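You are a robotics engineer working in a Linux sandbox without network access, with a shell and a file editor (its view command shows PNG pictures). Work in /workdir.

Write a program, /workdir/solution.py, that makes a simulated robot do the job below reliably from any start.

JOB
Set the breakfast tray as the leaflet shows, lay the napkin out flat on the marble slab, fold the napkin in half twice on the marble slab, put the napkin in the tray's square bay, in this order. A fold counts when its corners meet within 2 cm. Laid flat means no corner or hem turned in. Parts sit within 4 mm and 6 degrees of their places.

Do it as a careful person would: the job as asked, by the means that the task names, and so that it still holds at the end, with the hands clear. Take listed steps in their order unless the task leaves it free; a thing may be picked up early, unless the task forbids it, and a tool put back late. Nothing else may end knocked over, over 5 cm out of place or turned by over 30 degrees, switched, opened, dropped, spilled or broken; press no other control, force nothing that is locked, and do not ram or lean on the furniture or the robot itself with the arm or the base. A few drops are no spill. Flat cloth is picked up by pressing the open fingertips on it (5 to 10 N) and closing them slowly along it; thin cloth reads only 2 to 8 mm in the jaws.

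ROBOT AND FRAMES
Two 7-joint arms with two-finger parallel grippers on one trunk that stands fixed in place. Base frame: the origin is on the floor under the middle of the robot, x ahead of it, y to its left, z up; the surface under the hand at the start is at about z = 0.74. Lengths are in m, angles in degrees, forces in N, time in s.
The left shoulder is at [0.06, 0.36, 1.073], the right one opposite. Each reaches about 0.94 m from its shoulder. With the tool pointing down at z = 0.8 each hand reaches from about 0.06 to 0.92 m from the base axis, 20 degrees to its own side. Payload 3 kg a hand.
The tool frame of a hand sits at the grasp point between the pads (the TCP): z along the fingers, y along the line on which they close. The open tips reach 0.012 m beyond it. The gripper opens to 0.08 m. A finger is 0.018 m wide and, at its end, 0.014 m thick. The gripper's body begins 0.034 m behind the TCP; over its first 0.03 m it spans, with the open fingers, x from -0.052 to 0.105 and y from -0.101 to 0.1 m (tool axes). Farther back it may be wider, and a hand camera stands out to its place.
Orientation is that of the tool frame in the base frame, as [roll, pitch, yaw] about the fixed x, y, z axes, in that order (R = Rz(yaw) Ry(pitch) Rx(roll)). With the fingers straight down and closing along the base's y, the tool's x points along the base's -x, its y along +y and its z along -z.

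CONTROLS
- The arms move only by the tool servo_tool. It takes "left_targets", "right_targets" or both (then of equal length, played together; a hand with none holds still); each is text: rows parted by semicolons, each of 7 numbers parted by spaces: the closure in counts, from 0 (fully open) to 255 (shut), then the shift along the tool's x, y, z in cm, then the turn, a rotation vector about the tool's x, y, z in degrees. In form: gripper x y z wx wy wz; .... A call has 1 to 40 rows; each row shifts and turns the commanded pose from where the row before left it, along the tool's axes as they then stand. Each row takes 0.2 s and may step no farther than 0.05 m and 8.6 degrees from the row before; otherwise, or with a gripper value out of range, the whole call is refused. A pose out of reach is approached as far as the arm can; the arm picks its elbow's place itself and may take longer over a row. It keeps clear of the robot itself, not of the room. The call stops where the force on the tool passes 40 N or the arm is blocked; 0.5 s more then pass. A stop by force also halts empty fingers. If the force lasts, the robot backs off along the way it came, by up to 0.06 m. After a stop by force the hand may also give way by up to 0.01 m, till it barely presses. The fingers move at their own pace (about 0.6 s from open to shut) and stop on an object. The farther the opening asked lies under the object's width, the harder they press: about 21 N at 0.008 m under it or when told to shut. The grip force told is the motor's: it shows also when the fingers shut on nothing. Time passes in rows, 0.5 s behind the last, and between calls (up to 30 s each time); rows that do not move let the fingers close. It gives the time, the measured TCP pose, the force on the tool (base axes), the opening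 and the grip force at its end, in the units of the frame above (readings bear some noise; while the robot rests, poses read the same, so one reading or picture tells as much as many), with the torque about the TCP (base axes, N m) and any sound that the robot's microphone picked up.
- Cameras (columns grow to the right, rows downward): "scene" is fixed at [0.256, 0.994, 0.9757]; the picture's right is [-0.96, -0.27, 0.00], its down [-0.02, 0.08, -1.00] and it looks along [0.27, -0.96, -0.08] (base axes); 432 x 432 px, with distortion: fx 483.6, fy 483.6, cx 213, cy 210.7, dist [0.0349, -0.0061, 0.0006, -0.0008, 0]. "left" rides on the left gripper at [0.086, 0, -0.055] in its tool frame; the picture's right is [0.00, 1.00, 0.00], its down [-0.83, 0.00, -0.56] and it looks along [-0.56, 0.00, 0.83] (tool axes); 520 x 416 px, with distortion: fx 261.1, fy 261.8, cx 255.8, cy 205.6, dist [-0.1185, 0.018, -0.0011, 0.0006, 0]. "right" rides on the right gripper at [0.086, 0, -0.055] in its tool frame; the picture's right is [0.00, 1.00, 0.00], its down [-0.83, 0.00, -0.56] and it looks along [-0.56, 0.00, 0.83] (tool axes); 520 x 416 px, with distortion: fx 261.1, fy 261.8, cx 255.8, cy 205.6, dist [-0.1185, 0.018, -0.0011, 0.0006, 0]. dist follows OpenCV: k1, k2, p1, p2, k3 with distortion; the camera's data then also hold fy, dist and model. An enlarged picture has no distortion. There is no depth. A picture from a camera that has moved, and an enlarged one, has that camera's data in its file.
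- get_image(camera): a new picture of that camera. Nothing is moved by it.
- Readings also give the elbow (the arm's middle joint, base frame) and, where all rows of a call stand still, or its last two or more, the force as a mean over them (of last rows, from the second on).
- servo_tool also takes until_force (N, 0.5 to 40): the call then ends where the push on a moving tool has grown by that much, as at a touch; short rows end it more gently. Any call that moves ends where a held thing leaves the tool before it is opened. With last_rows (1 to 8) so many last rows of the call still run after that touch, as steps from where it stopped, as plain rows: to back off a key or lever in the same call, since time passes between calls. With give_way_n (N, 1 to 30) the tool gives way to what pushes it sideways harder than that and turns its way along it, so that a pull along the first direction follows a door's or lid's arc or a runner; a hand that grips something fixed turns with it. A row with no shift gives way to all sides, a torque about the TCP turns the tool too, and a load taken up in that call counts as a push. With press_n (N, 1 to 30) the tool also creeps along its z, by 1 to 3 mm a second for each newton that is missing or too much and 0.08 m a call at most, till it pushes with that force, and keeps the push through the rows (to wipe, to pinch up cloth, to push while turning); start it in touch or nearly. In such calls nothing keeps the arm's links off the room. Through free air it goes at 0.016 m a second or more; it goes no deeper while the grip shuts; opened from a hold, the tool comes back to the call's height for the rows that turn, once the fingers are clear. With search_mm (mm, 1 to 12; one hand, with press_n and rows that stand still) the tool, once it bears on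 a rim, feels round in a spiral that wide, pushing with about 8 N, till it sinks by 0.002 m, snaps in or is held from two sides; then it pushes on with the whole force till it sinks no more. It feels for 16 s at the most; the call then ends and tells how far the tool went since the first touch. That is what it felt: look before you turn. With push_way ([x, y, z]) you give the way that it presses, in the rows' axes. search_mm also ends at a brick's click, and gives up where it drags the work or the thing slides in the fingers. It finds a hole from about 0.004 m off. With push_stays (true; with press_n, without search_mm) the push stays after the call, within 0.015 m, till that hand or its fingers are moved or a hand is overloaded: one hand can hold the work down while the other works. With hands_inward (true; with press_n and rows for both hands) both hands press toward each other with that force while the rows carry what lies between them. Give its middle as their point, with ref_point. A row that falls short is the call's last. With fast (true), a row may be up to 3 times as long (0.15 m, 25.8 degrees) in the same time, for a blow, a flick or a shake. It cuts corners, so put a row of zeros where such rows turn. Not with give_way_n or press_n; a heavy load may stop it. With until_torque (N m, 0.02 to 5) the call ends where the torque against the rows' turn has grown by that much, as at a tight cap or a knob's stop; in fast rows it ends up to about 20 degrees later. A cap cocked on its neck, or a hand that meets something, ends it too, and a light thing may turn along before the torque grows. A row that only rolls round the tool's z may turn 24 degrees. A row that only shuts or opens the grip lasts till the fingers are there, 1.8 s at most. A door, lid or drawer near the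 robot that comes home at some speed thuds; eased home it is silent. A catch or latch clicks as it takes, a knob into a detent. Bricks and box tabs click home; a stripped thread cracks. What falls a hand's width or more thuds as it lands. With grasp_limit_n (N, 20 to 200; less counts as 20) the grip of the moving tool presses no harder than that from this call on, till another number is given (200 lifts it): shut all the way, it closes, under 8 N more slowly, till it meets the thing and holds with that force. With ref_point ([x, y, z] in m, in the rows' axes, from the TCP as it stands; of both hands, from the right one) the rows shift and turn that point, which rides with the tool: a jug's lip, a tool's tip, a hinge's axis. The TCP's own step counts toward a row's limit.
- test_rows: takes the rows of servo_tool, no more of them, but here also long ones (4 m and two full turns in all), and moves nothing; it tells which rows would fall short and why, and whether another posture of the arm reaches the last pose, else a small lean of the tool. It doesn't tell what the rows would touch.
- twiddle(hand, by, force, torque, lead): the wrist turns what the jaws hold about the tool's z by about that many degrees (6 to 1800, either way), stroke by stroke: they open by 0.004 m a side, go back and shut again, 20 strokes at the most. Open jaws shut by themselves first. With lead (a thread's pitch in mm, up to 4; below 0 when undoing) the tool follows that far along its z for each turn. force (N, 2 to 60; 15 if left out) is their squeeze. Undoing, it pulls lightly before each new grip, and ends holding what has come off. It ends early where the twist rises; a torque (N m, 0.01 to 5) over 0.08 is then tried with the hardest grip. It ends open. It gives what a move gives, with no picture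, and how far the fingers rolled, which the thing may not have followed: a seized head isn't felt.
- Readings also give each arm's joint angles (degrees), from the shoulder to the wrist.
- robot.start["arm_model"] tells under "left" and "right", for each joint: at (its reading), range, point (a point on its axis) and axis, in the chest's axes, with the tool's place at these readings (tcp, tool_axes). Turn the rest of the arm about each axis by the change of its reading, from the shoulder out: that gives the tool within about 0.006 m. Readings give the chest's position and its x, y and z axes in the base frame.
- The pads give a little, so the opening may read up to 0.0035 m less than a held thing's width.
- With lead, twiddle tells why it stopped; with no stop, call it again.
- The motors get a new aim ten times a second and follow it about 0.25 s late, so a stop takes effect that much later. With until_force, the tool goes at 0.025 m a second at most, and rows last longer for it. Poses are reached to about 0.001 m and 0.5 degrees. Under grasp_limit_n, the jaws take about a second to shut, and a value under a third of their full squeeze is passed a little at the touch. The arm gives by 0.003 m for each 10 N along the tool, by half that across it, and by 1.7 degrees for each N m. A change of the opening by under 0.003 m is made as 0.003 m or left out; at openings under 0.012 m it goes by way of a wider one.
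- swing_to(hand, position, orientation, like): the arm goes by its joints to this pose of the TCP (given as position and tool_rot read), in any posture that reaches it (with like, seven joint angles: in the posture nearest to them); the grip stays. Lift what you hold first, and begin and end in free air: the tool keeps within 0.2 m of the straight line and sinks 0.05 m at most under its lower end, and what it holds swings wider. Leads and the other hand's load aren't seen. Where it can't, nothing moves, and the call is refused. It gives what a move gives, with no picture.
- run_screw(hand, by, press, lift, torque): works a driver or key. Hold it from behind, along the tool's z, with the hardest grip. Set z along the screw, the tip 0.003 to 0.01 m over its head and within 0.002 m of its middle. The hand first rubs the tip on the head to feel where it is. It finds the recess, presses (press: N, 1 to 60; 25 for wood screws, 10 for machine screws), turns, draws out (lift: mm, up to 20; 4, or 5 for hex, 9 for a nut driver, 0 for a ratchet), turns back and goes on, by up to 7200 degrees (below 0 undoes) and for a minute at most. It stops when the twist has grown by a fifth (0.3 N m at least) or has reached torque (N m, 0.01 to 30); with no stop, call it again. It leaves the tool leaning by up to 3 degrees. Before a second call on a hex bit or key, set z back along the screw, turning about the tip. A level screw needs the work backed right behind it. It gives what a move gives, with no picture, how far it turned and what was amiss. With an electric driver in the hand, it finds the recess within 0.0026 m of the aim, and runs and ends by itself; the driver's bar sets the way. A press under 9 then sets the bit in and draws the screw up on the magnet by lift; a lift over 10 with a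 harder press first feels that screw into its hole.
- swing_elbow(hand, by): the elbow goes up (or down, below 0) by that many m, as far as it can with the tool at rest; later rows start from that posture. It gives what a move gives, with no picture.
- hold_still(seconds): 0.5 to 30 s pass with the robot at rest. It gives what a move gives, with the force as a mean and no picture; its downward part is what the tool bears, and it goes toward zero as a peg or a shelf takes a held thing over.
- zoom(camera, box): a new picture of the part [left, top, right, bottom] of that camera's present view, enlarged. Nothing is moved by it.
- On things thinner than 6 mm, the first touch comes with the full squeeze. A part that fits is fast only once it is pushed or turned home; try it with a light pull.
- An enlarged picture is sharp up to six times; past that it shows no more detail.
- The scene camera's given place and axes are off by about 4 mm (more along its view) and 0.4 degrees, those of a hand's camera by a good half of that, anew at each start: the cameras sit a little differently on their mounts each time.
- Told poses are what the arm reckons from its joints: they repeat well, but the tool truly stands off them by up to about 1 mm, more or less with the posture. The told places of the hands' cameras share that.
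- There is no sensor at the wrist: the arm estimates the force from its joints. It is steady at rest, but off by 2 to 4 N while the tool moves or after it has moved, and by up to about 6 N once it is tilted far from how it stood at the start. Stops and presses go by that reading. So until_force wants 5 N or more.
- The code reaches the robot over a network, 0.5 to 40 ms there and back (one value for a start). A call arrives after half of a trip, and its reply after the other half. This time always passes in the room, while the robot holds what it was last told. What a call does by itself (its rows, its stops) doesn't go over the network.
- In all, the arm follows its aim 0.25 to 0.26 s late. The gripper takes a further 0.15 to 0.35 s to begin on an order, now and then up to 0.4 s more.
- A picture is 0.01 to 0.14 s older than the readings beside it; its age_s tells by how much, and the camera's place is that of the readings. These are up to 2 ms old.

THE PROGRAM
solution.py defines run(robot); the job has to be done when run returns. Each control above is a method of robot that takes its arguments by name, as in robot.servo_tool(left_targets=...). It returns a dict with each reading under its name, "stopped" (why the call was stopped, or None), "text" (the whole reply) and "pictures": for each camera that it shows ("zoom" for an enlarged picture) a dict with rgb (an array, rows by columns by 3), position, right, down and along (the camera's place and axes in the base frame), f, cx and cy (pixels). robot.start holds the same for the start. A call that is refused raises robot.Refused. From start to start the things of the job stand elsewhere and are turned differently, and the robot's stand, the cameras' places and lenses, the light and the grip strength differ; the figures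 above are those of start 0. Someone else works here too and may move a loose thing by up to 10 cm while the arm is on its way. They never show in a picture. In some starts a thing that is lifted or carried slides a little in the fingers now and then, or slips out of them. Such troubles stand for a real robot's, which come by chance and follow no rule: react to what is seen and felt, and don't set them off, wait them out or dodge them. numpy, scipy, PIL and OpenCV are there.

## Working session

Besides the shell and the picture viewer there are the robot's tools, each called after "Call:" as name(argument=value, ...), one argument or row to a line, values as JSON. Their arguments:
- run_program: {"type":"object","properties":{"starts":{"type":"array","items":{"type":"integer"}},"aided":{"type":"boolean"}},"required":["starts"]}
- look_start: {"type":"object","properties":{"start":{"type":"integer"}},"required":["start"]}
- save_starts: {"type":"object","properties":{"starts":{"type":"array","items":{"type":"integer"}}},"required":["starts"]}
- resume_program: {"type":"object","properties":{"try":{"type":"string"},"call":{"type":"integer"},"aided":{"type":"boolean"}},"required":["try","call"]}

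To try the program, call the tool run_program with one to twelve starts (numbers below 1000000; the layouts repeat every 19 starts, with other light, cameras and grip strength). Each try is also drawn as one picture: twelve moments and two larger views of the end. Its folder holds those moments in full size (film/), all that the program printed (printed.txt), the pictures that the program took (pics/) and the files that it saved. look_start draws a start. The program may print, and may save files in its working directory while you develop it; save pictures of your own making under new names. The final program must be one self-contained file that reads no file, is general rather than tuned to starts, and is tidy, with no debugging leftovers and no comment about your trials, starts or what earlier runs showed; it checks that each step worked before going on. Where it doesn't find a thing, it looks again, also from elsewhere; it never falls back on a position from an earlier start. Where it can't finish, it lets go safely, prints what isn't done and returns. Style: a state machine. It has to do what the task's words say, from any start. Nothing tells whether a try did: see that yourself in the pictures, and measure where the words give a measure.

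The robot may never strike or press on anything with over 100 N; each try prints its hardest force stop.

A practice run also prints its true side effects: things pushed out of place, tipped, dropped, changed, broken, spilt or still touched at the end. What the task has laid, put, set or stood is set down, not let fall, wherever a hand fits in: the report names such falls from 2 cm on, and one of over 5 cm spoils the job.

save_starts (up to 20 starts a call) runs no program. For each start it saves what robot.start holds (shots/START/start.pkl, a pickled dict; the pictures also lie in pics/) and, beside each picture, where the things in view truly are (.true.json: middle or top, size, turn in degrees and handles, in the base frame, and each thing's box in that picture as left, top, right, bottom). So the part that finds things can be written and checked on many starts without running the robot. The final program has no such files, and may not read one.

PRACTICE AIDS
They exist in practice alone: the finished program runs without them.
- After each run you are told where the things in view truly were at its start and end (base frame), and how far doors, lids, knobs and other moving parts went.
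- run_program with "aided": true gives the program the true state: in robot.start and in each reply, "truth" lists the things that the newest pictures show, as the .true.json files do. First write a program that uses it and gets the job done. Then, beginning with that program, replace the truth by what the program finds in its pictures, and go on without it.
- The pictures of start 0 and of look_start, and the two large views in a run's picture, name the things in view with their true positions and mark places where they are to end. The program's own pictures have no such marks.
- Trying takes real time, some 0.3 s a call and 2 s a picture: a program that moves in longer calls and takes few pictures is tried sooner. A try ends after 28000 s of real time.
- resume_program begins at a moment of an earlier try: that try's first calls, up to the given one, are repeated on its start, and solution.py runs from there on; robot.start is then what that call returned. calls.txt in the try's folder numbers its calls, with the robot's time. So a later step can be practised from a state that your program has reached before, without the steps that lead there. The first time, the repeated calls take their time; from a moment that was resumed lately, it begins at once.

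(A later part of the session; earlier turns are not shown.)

View /workdir/view/a.png

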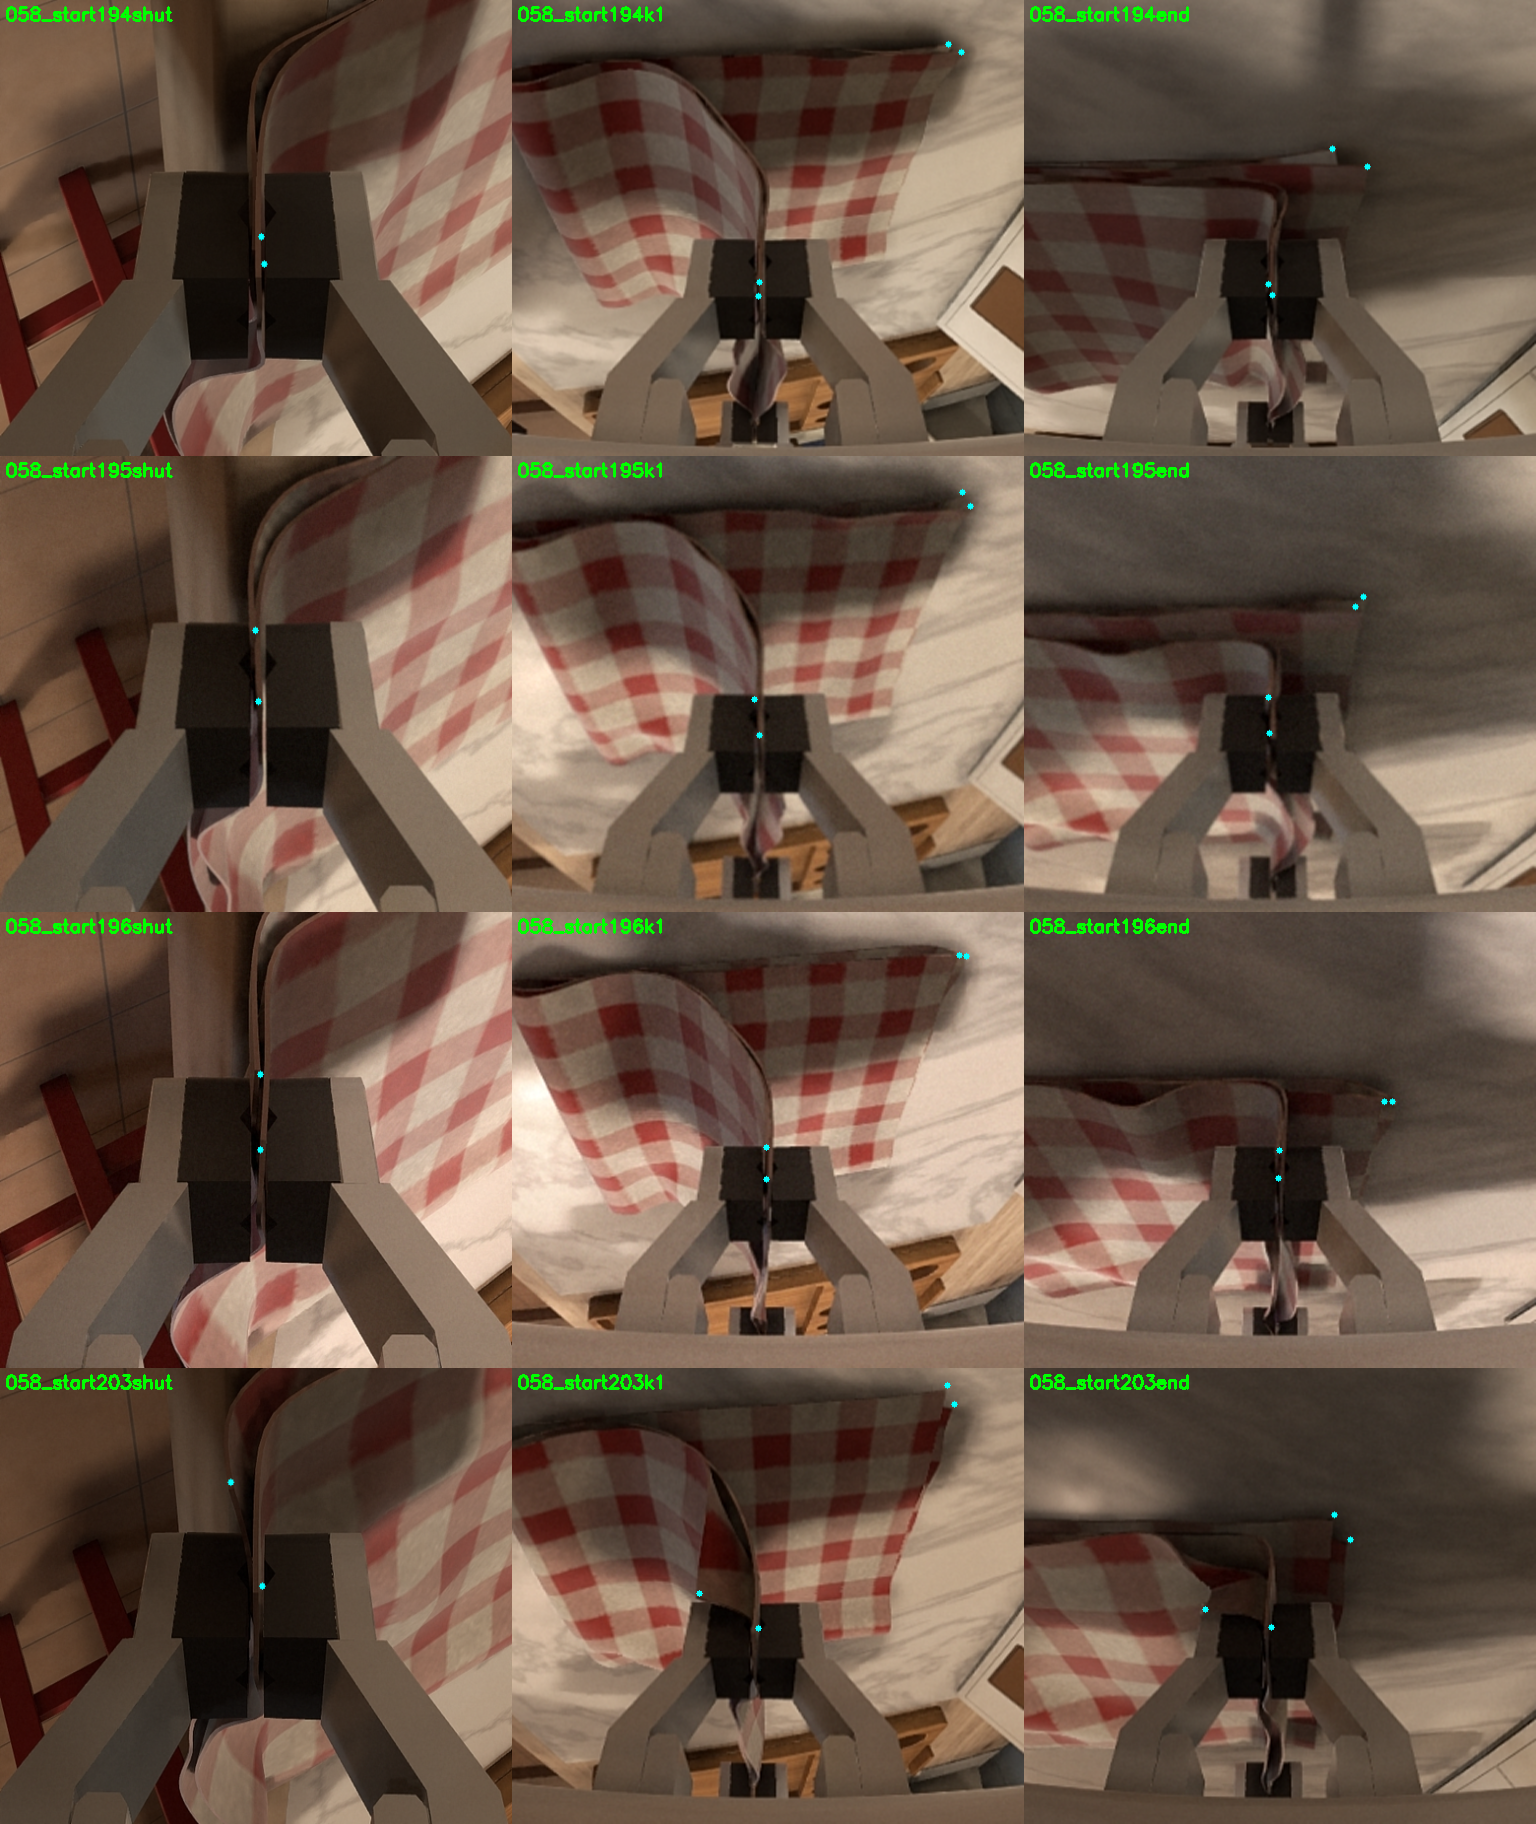

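```bash
cd /workdir && wc -l src/*.py && cat src/70_napkin.py
```

```text
   384 src/10_base.py
    69 src/20_calib.py
    95 src/25_outlines.py
   214 src/30_parts.py
   207 src/40_room.py
   378 src/50_tray.py
   134 src/55_fallen.py
   157 src/60_cloth.py
   684 src/70_napkin.py
   276 src/90_job.py
  2598 total
# ---------------------------------------------------------------- handling the napkin

TOUCH = TABLE + TIP
HOVER = TABLE + 0.09
JAWS = 0.04
PINCH_WAYS = ((0.01, 0.01, 45), (0.012, 0.007, 0), (0.007, 0.012, 90))
TABLE_EDGE = -0.225
OVERHANG = 0.017
SCOOP_LEANS, CARRY_LEAN = (-30, -25, -20), -10
READY_X, READY_Z = 0.39, 0.13
WELL_OUT = 0.8
TWO_LAYERS = 0.00205
FOLDED_SIZE = NAPKIN * np.array([[1, 1], [1, 0.5], [0.5, 0.5]])


def pinch_pose(frame, way, yaw, pitch=0.0, lean=(0.0, 0.0)):
    """The pose, near that yaw, that closes on a corner. The way gives the place from its tip and the inward line."""
    return pose(to_world(frame, way[:2]), TOUCH, yaw + wrap(frame[2] + way[2] + 90 - yaw, 180), pitch, lean)


def adjacent(a, b):
    return sum(a.kind) % 2 != sum(b.kind) % 2


def hanging_yaw(hand, pair):
    """The yaw at which to take that hand's corner for the jaws to come square to the hem as it hangs between the hands."""
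    frame = pair[hand].frame
    x, y = to_frame(frame, pair[OTHER[hand]].frame[:2])
    hem, turn = (frame[2], 45) if x > y else (frame[2] + 90, -45)
    return -90 * SIDE[hand] - turn - wrap(-90 * SIDE[hand] - hem)


def side_by_side(frame, z, half, lean=0.0):
    """The poses of both hands on either side of a frame, closing along it and leaning ahead.

    Close hands lean apart. A hand far out leans inward, so that its wrist stays bent.
    """
    poses = {}
    for hand, s in SIDE.items():
        place = to_world(frame, (0, s * half))
        outward = 6 if 0 < half < 0.1 else -120 * max(s * place[1] - 0.13, 0)
        poses[hand] = pose(place, TABLE + z, frame[2] - 90 * s, 0, lean * unit(frame[2]) + outward * unit(frame[2] + 90 * s))
    return poses


def ahead(frame, distance):
    return np.append(to_world(frame, (distance, 0)), frame[2])


def paths(*stages):
    return {hand: [stage[hand] for stage in stages] for hand in stages[0]}


class NapkinHandler:
    """Spreads, folds and stows the napkin.

    A pinch off the flat leaves a crease, so it is used only to open the heap. For all else an end is slid out
    over the table's edge, where a finger gets under it.
    """

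    # The stages of a fold: how far the hands are short of the far end, how high, and how they lean.
    FOLD_OVER = ((0.14, 0.135, CARRY_LEAN), (0.085, 0.085, CARRY_LEAN))
    FOLD_DOWN = ((0.045, 0.048, 0), (0.019, 0.023, 0))
    FOLD_AGAIN = ((0.1, 0.08, CARRY_LEAN), (0.085, 0.125, CARRY_LEAN))

    def __init__(self, cell):
        self.cell, self.arms, self.room = cell, cell.arms, cell.room
        self.view = self.sheet = self.end = None
        self.heading = self.expected_y = 0.0
        self.folds = None
        self.kinds = {}
        self.missed = []
        self.regripping = False

    @property
    def line(self):
        """How far left of the slab's middle the napkin is worked on, so that both arms are at ease."""
        return np.clip(-self.room.slab[1], 0.015, 0.045)

    @property
    def top(self):
        return CLOTH + 0.003 * (self.folds or 0)

    @property
    def brink(self):
        """Where an end has to lie for the fingers to get under it. Of two loose layers, the lower one may be shorter."""
        return TABLE_EDGE - OVERHANG - (0.008 if self.regripping else 0.002) * (self.folds == 1)

    def place(self, x, y):
        """A frame on the slab that faces away from the robot."""
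        return np.append(self.room.on_slab(x, y), self.room.slab[2])

    # looking

    def overview(self, hand, x=0.0, y=0.0):
        """An enlarged picture of the slab, or of a place beside it, from above."""
        room = self.room
        self.arms.set_opening(hand, OPEN)
        for attempt, (distance, slant) in enumerate(((0.47, 24), (0.47, 24), (0.47, 31), (0.44, 38))):
            if attempt == 1:
                self.cell.park(hand)
            if self.cell.travel(hand, viewpoint(room.on_slab(x + 0.09, y), distance, 0, slant)):
                if self.arms.twist(hand) > 45:
                    self.arms.swing(hand, self.arms.aim[hand])
                return self.arms.zoom(hand, lift(to_world(room.slab, rectangle((x - 0.03, y), (0.44, 0.54))), TABLE))
        raise Trouble("there is no view of the slab")

    def ground(self):
        """The part of the table on which the napkin may lie."""
        return to_world(self.room.slab, make_grid((TABLE_EDGE + 0.003, -0.5), (self.leaflet_foot() + 0.03, 0.34), 0.0015))

    def survey(self):
        """Finds the napkin as it lies now, following it where it runs out of the picture."""
        room, y, elsewhere = self.room, self.expected_y, [0.0, -0.27, 0.25]
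        for _ in range(6):
            hand = "left" if y > 0.05 and room.on_slab(0, y)[1] > 0.1 else "right"
            self.cell.park(OTHER[hand])
            self.view = self.overview(hand, y=y)
            self.sheet = find_sheet(self.view, self.ground(), self.heading)
            note(self.view, (), "survey")  #dev
            print("  sheet", self.sheet and (to_frame(room.slab, self.sheet.frame), self.sheet.size, round(self.sheet.fill, 3)))  #dev
            if self.sheet:
                across = to_frame(room.slab, self.sheet.points)[:, 1]
                if np.abs(across - y).max() < 0.26:
                    self.heading = self.sheet.frame[2]
                    return
                y = (across.min() + across.max()) / 2
            else:
                elsewhere = [other for other in elsewhere if other != y]
                if not elsewhere:
                    break
                y = elsewhere[0]
        raise Trouble("the napkin is nowhere to be seen")

    def leaflet_foot(self):
        """How far ahead of the slab's middle the leaflet begins."""
        room = self.room
        return min(to_frame(room.slab, to_world(room.leaflet, [[0, -0.17], [0, 0.17]]))[:, 0])

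    def open_corner(self, far, hand):
        """That corner of the napkin's rectangle, told by its checks."""
        guess = sheet_corner(self.sheet, far, hand)
        return max((fit_corner(self.view, guess._replace(kind=kind), 0.014, 8) for kind in KINDS), key=lambda c: c.score)

    def on_slab(self):
        return np.all(np.abs(to_frame(self.room.slab, self.sheet.points)) < SLAB / 2 + 0.008)

    def reaches_edge(self):
        return to_frame(self.room.slab, self.sheet.points)[:, 0].min() < TABLE_EDGE + 0.006

    def has_size(self, folds):
        """Whether the napkin is a smooth rectangle, as large as that many folds leave it."""
        excess = self.sheet.size - FOLDED_SIZE[folds]
        return self.sheet.fill > 0.86 and np.all((excess > -0.016) & (excess < 0.026))

    def is_narrow(self):
        """Whether the napkin lies open but for a strip along one of its sides."""
        length, width = self.sheet.size
        return self.sheet.fill > 0.86 and length > NAPKIN - 0.004 and 0.25 < width < NAPKIN - 0.003

    def lies_flat(self):
        """Whether the napkin shows its whole square, with all four corners turned out. Notes which is which."""
        if not self.has_size(0):
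            return False
        corners = {(far, hand): self.open_corner(far, hand) for far in (False, True) for hand in HANDS}
        print("  flat", *["%d%d %.2f %s" % (*c.kind, c.score, c.frame) for c in corners.values()])  #dev
        self.kinds = {hand: corners[False, hand].kind for hand in HANDS}
        return min(corner.score for corner in corners.values()) > WELL_OUT

    def corners_meet(self, slack=0.0):
        """Whether the corners that the last fold laid on top have come to lie on those below."""
        if self.folds == 1:
            sheet = Sheet(self.sheet.frame + [0, 0, 90], self.sheet.size[::-1])
            tops = [sheet_corner(sheet, True, hand)._replace(kind=kind[::-1]) for hand, kind in self.kinds.items()]
            print("  tips", [round(fit_corner(self.view, top, 0.014, 8).score, 2) for top in tops])  #dev
            if min(fit_corner(self.view, top, 0.014, 8).score for top in tops) < 0.7:
                return False
        else:
            sheet, (along_hem, along_side) = self.sheet, self.kinds["left"]
            tops = [sheet_corner(sheet, True, "left")._replace(kind=(along_hem, 1 - along_side))]
        shift = max(layer_shift(self.view, top) for top in tops)
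        print("  meet", np.round(shift * 1000), np.round(sheet.size * 1000))  #dev
        return max(shift - 0.005, *(self.sheet.size - 1.025 * FOLDED_SIZE[self.folds])) < 0.0135 + slack

    def find_hem(self):
        """Notes a hem that lies straight and faces the robot, with both corners out. False where there is none."""
        corners = find_corners(self.view, self.sheet.points.min(0) - 0.02, self.sheet.points.max(0) + 0.02)
        for left, right in itertools.permutations([corner for corner in corners if corner.score > 0.85], 2):
            across = (left.frame - right.frame)[:2]
            askew = wrap(bearing(across) - 90 - np.array([left.frame[2] + 90, right.frame[2], self.room.slab[2]]))
            if adjacent(left, right) and abs(norm(across) - NAPKIN) < 0.012 and np.all(np.abs(askew) < (10, 10, 35)):
                self.end = end_between(self.view, left.frame[:2], right.frame[:2], self.top)
                return True
        return False

    def note_near_end(self):
        """Notes the end of the flat or folded napkin that is to be lifted next."""
        if self.folds == 0:
            corners = [self.open_corner(False, hand) for hand in HANDS]
        else:
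            corners = [fit_corner(self.view, sheet_corner(self.sheet, False, hand), 0.009, 5) for hand in HANDS]
        note(self.view, corners, "end")  #dev
        self.end = end_between(self.view, *(corner.frame[:2] for corner in corners), self.top)

    def follows_end(self):
        self.end = self.end and follow_end(self.view, self.end, self.top)
        return self.end is not None

    def end_places(self, *insets):
        """Where the noted end lies in the slab's frame, that far in from its left and its right side."""
        return {hand: to_frame(self.room.slab, to_world(self.end.frame, (0, SIDE[hand] * (self.end.width / 2 - inset))))
                for hand, inset in zip(HANDS, insets or (0, 0))}

    def excess_overhang(self):
        """How much farther than the fingers need the two corners of the noted end stick out over the table's edge."""
        print("  end", *self.end_places().values())  #dev
        return np.array([self.brink - place[0] for place in self.end_places().values()])

    def overhangs(self, slack):
        return np.all(np.abs(self.excess_overhang() - 0.001) < 0.0048 + slack)

    def near_bay(self):
        return norm(to_frame(self.room.tray, self.sheet.frame[:2]) - BAY) < 0.08

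    def in_bay(self):
        reach = np.abs(to_frame(self.room.tray, self.sheet.points) - BAY).max(-1)
        print("  bay", to_frame(self.room.tray, self.sheet.frame[:2]) - BAY, np.percentile(reach, [99, 99.8, 100]))  #dev
        return np.percentile(reach, 99.8) < BAY_SIDE / 2

    # the fingers

    def stances(self, hand, corner, yaw):
        """The ways, pitches and poses in which the hand has room to pinch there, with both fingers on the table."""
        for way, turn, pitch in itertools.product(PINCH_WAYS, (0, -180, 180), (0, -15, 15)):
            p = pinch_pose(corner.frame, way, yaw + turn, pitch)
            nearest = to_frame(self.room.slab, p[:2])[0] - JAWS / 2 * abs(unit(p[3])[1])
            if (nearest > TABLE_EDGE + 0.003 and wrist_allows(hand, p) and arm_strain(hand, p) < 1
                    and self.room.clearance(shifted(p, dz=0.01), hand_points(JAWS)) > 0.005):
                yield way, pitch, p

    def hover(self, hand, corner, yaw):
        """Takes the hand over the cloth in the first way that has room. Gives that way and the hand's pitch."""
        self.arms.set_opening(hand, JAWS)
        for way, pitch, p in self.stances(hand, corner, yaw):
            if self.cell.travel(hand, at_height(p, HOVER)) and self.arms.reaches({hand: [p]}):
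                return way, pitch
        raise Trouble(f"the {hand} hand cannot get at the napkin")

    def touch(self, hand, p):
        """Lowers the fingertips until they bear on the cloth."""
        if self.arms.move(hand, shifted(p, dz=0.03), settle=2):
            raise Trouble("something is in the way of the fingers")
        self.arms.move(hand, shifted(p, dz=-0.008), step=0.004, until_force=5)

    def pinch(self, hand, p):
        """Presses the open fingertips on the cloth, closes them along it and lifts it a little."""
        arms = self.arms
        self.touch(hand, p)
        arms.grip([hand], JAWS, JAWS, 0.014, 0, 0, 0, press_n=7)
        arms.aim[hand] = arms.measured(hand)
        print("  PINCH", hand, p, arms.aim[hand][2], arms.opening(hand))  #dev
        arms.move(hand, shifted(p, dz=0.025), step=0.01, settle=1)
        print("    width", arms.opening(hand))  #dev
        return self.holds(hand)

    def holds(self, hand):
        return self.arms.closure[hand] == counts(0) and self.arms.opening(hand) > 0.0001

    def half_span(self):
        return norm((self.arms.aim["left"] - self.arms.aim["right"])[:2]) / 2

    def rise(self, hand):
        """Opens the fingers and takes them off the cloth."""
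        arms = self.arms
        arms.set_opening(hand, JAWS)
        arms.move(hand, arms.aim[hand], at_height(arms.aim[hand], max(arms.aim[hand][2], HOVER)), settle=2)

    def release(self, hand):
        self.arms.grip([hand], JAWS, JAWS)
        self.rise(hand)
        with self.cell.keeping_off(OTHER[hand]):
            self.cell.park(hand)

    def carry(self, waypoints, **options):
        stopped = self.arms.move_both(waypoints, **options)
        print("  carry", *[(self.arms.measured(h)[:4], self.arms.opening(h)) for h in waypoints], stopped or "")  #dev
        if stopped or not all(self.holds(hand) for hand in waypoints):
            raise Trouble(f"the napkin was not carried ({stopped or 'it slipped'})")

    def let_go(self, strokes, opening=0.03):
        """Opens the fingers and strokes the cloth that they held flat, each hand by its own shift."""
        arms = self.arms
        for hand in strokes:
            arms.set_opening(hand, opening)
        arms.move_both({hand: [arms.aim[hand]] for hand in strokes}, settle=3)
        ends = {hand: shifted(arms.aim[hand], *stroke) for hand, stroke in strokes.items()}
        arms.move_both({hand: [end] for hand, end in ends.items()}, step=0.008)
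        arms.move_both({hand: [at_height(end, HOVER)] for hand, end in ends.items()}, step=0.02)

    def slide(self, start, goal, floor=TABLE, yaw=0.0):
        """Presses the open fingers on the napkin at one frame and slides it to the other.

        The cloth lags a little behind the fingers, so they go that much farther, and never by a short way.
< truncated lines 316-438 >
...13, CARRY_LEAN)), step=0.0015, until_force=5)
        print("  taut", half, self.half_span(), end.width, aside, arms.force("left"), arms.force("right"))  #dev
        intool(self, "taut")  #dev
        return line, aside, self.half_span() - 0.0015

    # laying it flat

    def take(self, hand, grip, yaw):
        """Takes the napkin by a corner, where a close look shows that, or by a place on its rim, each time deeper in."""
        self.missed.append(grip.frame[:2])
        print("  take", hand, grip)  #dev
        way, pitch = self.hover(hand, grip, yaw)
        for depth in (0.0, 0.008, 0.016):
            if grip.kind:
                view = self.arms.look(hand)
                grip, depth = fit_corner(view, grip, 0.024, 12), 0.0
                note(view, [grip])  #dev
                if grip.score < 0.55:
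                    break
            if self.pinch(hand, pinch_pose(grip.frame, np.add(way, (depth, depth, 0)), self.arms.aim[hand][3], pitch)):
                return
            self.rise(hand)
        raise Trouble("the napkin was not caught")

    def best_pair(self, grips):
        """The grips for both hands that are most like the two ends of one hem, or None."""
        middle, options = self.sheet.points.mean(0), []
        for left, right in itertools.permutations(grips, 2):
            across = (left.frame - right.frame)[:2]
            if 0.2 < norm(across) < 0.335 and (not (left.kind and right.kind) or adjacent(left, right)):
                aside = abs((middle - left.frame[:2]) @ unit(bearing(across) + 90))
                through_middle = max(norm(across) - 0.25, 0) * max(0.05 - aside, 0)
                worth = left.score + right.score + across[1] - 5 * max(0.03 - across[1], 0) - 300 * through_middle
                options.append((worth, {"left": left, "right": right}))
        for worth, pair in sorted(options, key=lambda option: -option[0])[:200]:
            if all(any(self.stances(hand, grip, hanging_yaw(hand, pair))) for hand, grip in pair.items()):
                print("  pair", round(worth, 2))  #dev
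                return pair
        return None

    def draw_out(self, hand):
        """Lifts the napkin by what the hand holds of it, and lays it out toward the hand's own side."""
        arms, s = self.arms, SIDE[hand]
        places = ((-0.15, -0.1, 0.42), (-0.1, -0.02, 0.26), (0.0, 0.11, 0.08), (0.03, 0.15, 0.05), (0.03, 0.15, 0.02))
        path = [pose(self.room.on_slab(x, 0.02 + s * y), TABLE + z, -45 * s) for x, y, z in places]
        self.carry({hand: [at_height(arms.aim[hand], max(arms.aim[hand][2], TABLE + 0.2)), *path]}, step=0.03, settle=2)
        self.let_go({hand: (0.01, 0.02 * s)})
        self.missed.clear()

    def shake_out(self, grips):
        """Takes the napkin by the best grip alone and draws it out. Where no grip has room, as in the bay, it takes the middle."""
        for grip in grips:
            hand = "left" if grip.frame[1] > self.room.slab[1] - 0.03 else "right"
            if any(self.stances(hand, grip, -90 * SIDE[hand])):
                self.cell.park(OTHER[hand])
                self.take(hand, grip, -90 * SIDE[hand])
                return self.draw_out(hand)
        middle = pose(self.sheet.points.mean(0), TIP + (TRAY_FLOOR if self.near_bay() else TABLE), 0)
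        self.cell.park("left")
        self.arms.set_opening("right", JAWS)
        if not (self.cell.travel("right", at_height(middle, HOVER)) and self.pinch("right", middle)):
            raise Trouble("the napkin was not caught")
        self.draw_out("right")

    def spread(self, one_handed):
        """Takes the napkin by the two likeliest corners of a hem, stretches it between them and lays it down."""
        grips = [grip for grip in find_grips(self.view, self.sheet) if all(norm(grip.frame[:2] - place) > 0.03 for place in self.missed)]
        self.folds, self.heading, self.expected_y = None, self.room.slab[2], 0.0
        pair = None if one_handed else self.best_pair(grips)
        note(self.view, pair.values() if pair else grips[:1], "pair")  #dev
        if not pair:
            return self.shake_out(grips)
        first, second = sorted(HANDS, key=lambda hand: pair[hand].score)
        self.cell.park(second)
        self.take(first, pair[first], hanging_yaw(first, pair))
        with self.cell.keeping_off(first):
            self.take(second, pair[second], hanging_yaw(second, pair))
        half = self.stretch()
        if 0.12 < half < 0.195:
            return self.lay_down(half)
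        self.release(first)
        self.draw_out(second)

    def abreast(self, x, z, half, yaw=-90, lean=0):
        """The poses of both hands, side by side over the slab; the yaw is the left one's."""
        line = 0.02 + max(half - 0.145, 0)
        return {hand: pose(self.room.on_slab(x, line + SIDE[hand] * half), TABLE + z, SIDE[hand] * yaw, 0, (lean, 0))
                for hand in HANDS}

    def stretch(self):
        """Hangs the napkin between the hands and draws it taut. Gives half of the span."""
        arms = self.arms
        half = min(self.half_span(), 0.12)
        raised = {hand: at_height(arms.aim[hand], TABLE + 0.14) for hand in HANDS}
        self.carry(paths(raised, self.abreast(-0.1, 0.36, half)), step=0.03, settle=2)
        for hand in HANDS:
            arms.raise_elbow(hand)
        arms.move_both(paths(self.abreast(-0.1, 0.36, 0.2)), step=0.006, until_force=5)
        half = norm((arms.measured("left") - arms.measured("right"))[:2]) / 2
        print("  half", half, arms.force("left"), arms.force("right"))  #dev
        snap(arms.robot, "taut")  #dev
        if not all(self.holds(hand) for hand in HANDS):
            raise Trouble("the napkin slipped")
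        return half

    def lay_down(self, half):
        """Lets the hanging napkin down beyond the table's edge, and draws it over that and along the slab."""
        half -= 0.005
        end = min(0.12, self.leaflet_foot() - 0.035)
        for back, lean in ((-0.28, 12), (-0.26, 12), (-0.24, 0)):
            way = paths(self.abreast(back, 0.36, half, lean=lean), self.abreast(back, 0.2, half, lean=lean),
                        self.abreast(-0.2, 0.15, half), self.abreast(-0.05, 0.06, half, -45), self.abreast(end - 0.04, 0.035, half, 0))
            if self.arms.reaches(way):
                break
        print("  back", back)  #dev
        self.carry(way, step=0.025)
        self.carry(paths(self.abreast(end, 0.017, half, 0)), step=0.01, settle=1)
        self.let_go({hand: (0, 0.04 * SIDE[hand]) for hand in HANDS})
        self.missed.clear()

    def smooth(self, hand, corner, turned_in):
        """Pins the cloth beside a corner with one finger, and strokes the tip out flat with the other.

        A tip that is turned in gets a long stroke, which meets it head on where there is room for that.
        """
        arms, hem = self.arms, 0 if abs(wrap(corner.frame[2] - self.heading, 180)) > 45 else 90
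        ways = [(0.006, 0.006, 45), (0, 0.024, 0) if hem == 0 else (0.024, 0, 90)] if turned_in else []
        ways.append((0, 0.011, 0) if hem == 0 else (0.011, 0, 90))
        opening = 0.078 if turned_in else 0.055
        for way, pitch in itertools.product(ways, (0, -8, -16)):
            inward = unit(corner.frame[2] + way[2])
            end = shifted(pinch_pose(corner.frame, way, 0, pitch, 1.4 * inward), *(opening / 2 * inward))
            start = shifted(end, *((opening / 2 - 0.0045) * inward))
            if self.room.clearance(shifted(end, dz=0.007), hand_points(opening)):
                arms.set_opening(hand, 0.013)
                if self.cell.travel(hand, at_height(start, HOVER)):
                    self.touch(hand, start)
                    arms.move_fingers({hand: at_height(end, arms.aim[hand][2])}, opening, round(opening / 0.006), press_n=4)
                    print("  smooth", way, pitch, arms.aim[hand], arms.opening(hand), arms.force(hand))  #dev
                    arms.move(hand, at_height(arms.aim[hand], HOVER), step=0.02)
                    return
        print("  NOROOM")  #dev

    def smooth_corners(self, again):
        """Smooths the corners that do not lie well, and at first also the far ones, which have been pinched."""
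        for hand, far in itertools.product(("right", "left"), (True, False)):
            corner = self.open_corner(far, hand)
            if corner.score < 0.88 or (far and not again):
                self.cell.park(OTHER[hand])
                self.smooth(hand, corner, corner.score < WELL_OUT and (again or not far))

    def hang_out(self):
        """Hangs the napkin from the noted hem, so that what is turned in falls out, and draws it down on the slab."""
        arms = self.arms
        line, _, half = self.lift_end(-0.17, 0.2)
        far = min(0.17, self.leaflet_foot() - 0.015)
        high, over = (side_by_side(self.place(x, line), 0.36, half, CARRY_LEAN) for x in (-0.12, far - 0.02))
        low = side_by_side(self.place(far - 0.35, line), 0.028, half, SCOOP_LEANS[0])
        self.carry(paths(high, over), step=0.025, settle=4)
        snap(arms.robot, "over")  #dev
        self.carry(paths(low), step=0.02, settle=1)
        arms.move_fingers({hand: shifted(arms.aim[hand], -0.004) for hand in HANDS}, 0.025, 5)
        clear = ({hand: shifted(arms.aim[hand], x, 0, z) for hand in HANDS} for x, z in ((-0.02, 0.02), (-0.01, 0.05)))
        arms.move_both(paths(*clear, side_by_side(self.place(-0.15, line), 0.16, half, CARRY_LEAN)), step=0.02)
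        self.heading = self.room.slab[2]

    # folding

    def fold(self):
        """Takes the near end by both sides and lays it on the far end, which it finds on the way.

        Where the lower layer has been drawn along, the end is lifted and laid once more.
        """
        arms, folds, width = self.arms, self.folds, self.end.width
        far = min(0.045, self.leaflet_foot() - 0.095)
        deeper = {hand: TABLE_EDGE - OVERHANG - place[0] for hand, place in self.end_places().items()}
        line, aside, half = self.lift_end(far - 0.224, 0.16)

        def carry_over(corners, stages):
            left, right = (corner.frame[:2] for corner in corners.values())
            end = np.append((left + right) / 2, bearing(left - right) - 90)
            end[:2] = to_world(end, ((-0.0065, 0.002)[folds], aside + (norm(left - right) - width) / 2 * folds))
            for stage, (back, z, lean) in enumerate(stages):
                goals = {hand: side_by_side(ahead(end, -back - deeper[hand]), z + 0.003 * folds, half, lean)[hand] for hand in HANDS}
                self.carry(paths(goals), step=0.015, settle=2 * (stage == len(stages) - 1))
            return end[2]

        below = Sheet(self.place(far - 0.08, line - aside), np.array([0.16, width]))
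        corners = {hand: sheet_corner(below, True, hand) for hand in HANDS}
        carry_over(corners, self.FOLD_OVER)
        snap(arms.robot, "k1")  #dev
        corners = self.far_corners(corners, 0.0, 0.03)
        heading = carry_over(corners, self.FOLD_DOWN)
        for _ in range(2):
            intool(self, "end")  #dev
            seen = self.far_corners(corners, 0.012, 0.024)
            drawn = {hand: (seen[hand].frame - corners[hand].frame)[:2] @ unit(heading) for hand in HANDS}
            print("  drawn", [round(d * 1000) for d in drawn.values()])  #dev
            if sum(drawn.values()) < 0.026:
                break
            corners = {hand: c._replace(frame=c.frame + lift(drawn[hand] * unit(heading), 0)) for hand, c in corners.items()}
            heading = carry_over(corners, self.FOLD_AGAIN + self.FOLD_DOWN)
        arms.move_fingers({hand: shifted(arms.aim[hand], *(0.025 * unit(heading))) for hand in HANDS}, 0.026, 8)
        arms.move_both({hand: [at_height(arms.aim[hand], HOVER)] for hand in HANDS}, step=0.02)
        self.heading, self.folds = heading - 90 * (folds == 0), folds + 1

    def far_corners(self, corners, farther, doubt):
        """The corners of the lower layer, where the hands see them beside the layer that they hold."""
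        views = {hand: self.arms.look(hand) for hand in HANDS}
        seen = {hand: fit_corner(views[hand], corner._replace(frame=corner.frame + [farther, 0, 0]), doubt, 330 * doubt)
                for hand, corner in corners.items()}
        [note(views[h], [seen[h]], "end" if farther else "k1") for h in HANDS]  #dev
        if min(corner.score for corner in seen.values()) < 0.62:
            raise Trouble("the far corners of the napkin do not show")
        return seen

    # putting it away

    def stow(self):
        """Takes the napkin by its last fold, turns that toward the tray and draws it over the rim into the bay."""
        arms, room, hand = self.arms, self.room, "right"
        line = to_frame(room.slab, self.end.frame[:2])[1]
        self.scoop([hand])
        self.end = None
        turning = []
        for share in np.linspace(0, 1, 7)[1:]:
            heading = room.slab[2] + 90 * share
            place = room.on_slab(-0.155 + 0.03 * share, line) - (0.078 + 0.015 * share) * unit(heading)
            turning.append(pose(place, TABLE + 0.02 + 0.012 * share, heading + 90, 0, SCOOP_LEANS[0] * max(1 - 2 * share, 0) * unit(room.slab[2])))
        self.carry({hand: turning}, step=0.01, turn=4, settle=1)
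        report(arms.robot, "stow")  #dev
        drawing = [pose(to_world(room.tray, BAY + (x, y)), TABLE + z, room.tray[2] + 180)
                   for x, y, z in ((0.01, 0.2, 0.05), (0.003, 0.14, 0.075), (0, 0.04, 0.075), (0, -0.01, 0.055), (0, -0.05, 0.042))]
        for part in (drawing[:2], drawing[2:3], drawing[3:]):
            self.carry({hand: part}, step=0.015, settle=1)
            report(arms.robot, "stow")  #dev
        arms.move_fingers({hand: shifted(arms.aim[hand], dy=-0.005)}, 0.026, 5)
        arms.move(hand, at_height(arms.aim[hand], HOVER), step=0.02)
        self.heading, self.expected_y = room.tray[2] + 90, -0.29

    def centre_in_bay(self):
        tray = self.room.tray
        self.slide(self.sheet.frame, np.append(to_world(tray, BAY), tray[2] + 90), TRAY_FLOOR)

    def free_hands(self):
        """Lets down on the slab what the hands still hold up of the napkin, and takes them off it."""
        arms = self.arms
        high = [hand for hand in HANDS if self.holds(hand) and arms.aim[hand][2] > TABLE + 0.09]
        if high:
            self.folds = self.end = None
            for hand in set(HANDS) - set(high):
                self.release(hand)
            shift = self.room.on_slab(-0.03, self.line) - np.mean([arms.aim[hand][:2] for hand in high], 0)
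            over = {hand: shifted(arms.aim[hand], *shift) for hand in high}
            for goals in (over, {hand: at_height(p, TABLE + 0.06) for hand, p in over.items()}):
                arms.move_both(paths(goals), step=0.025)
        arms.grip(HANDS, JAWS, JAWS)
        for hand in sorted(HANDS, key=lambda hand: -arms.aim[hand][2]):
            self.release(hand)
```

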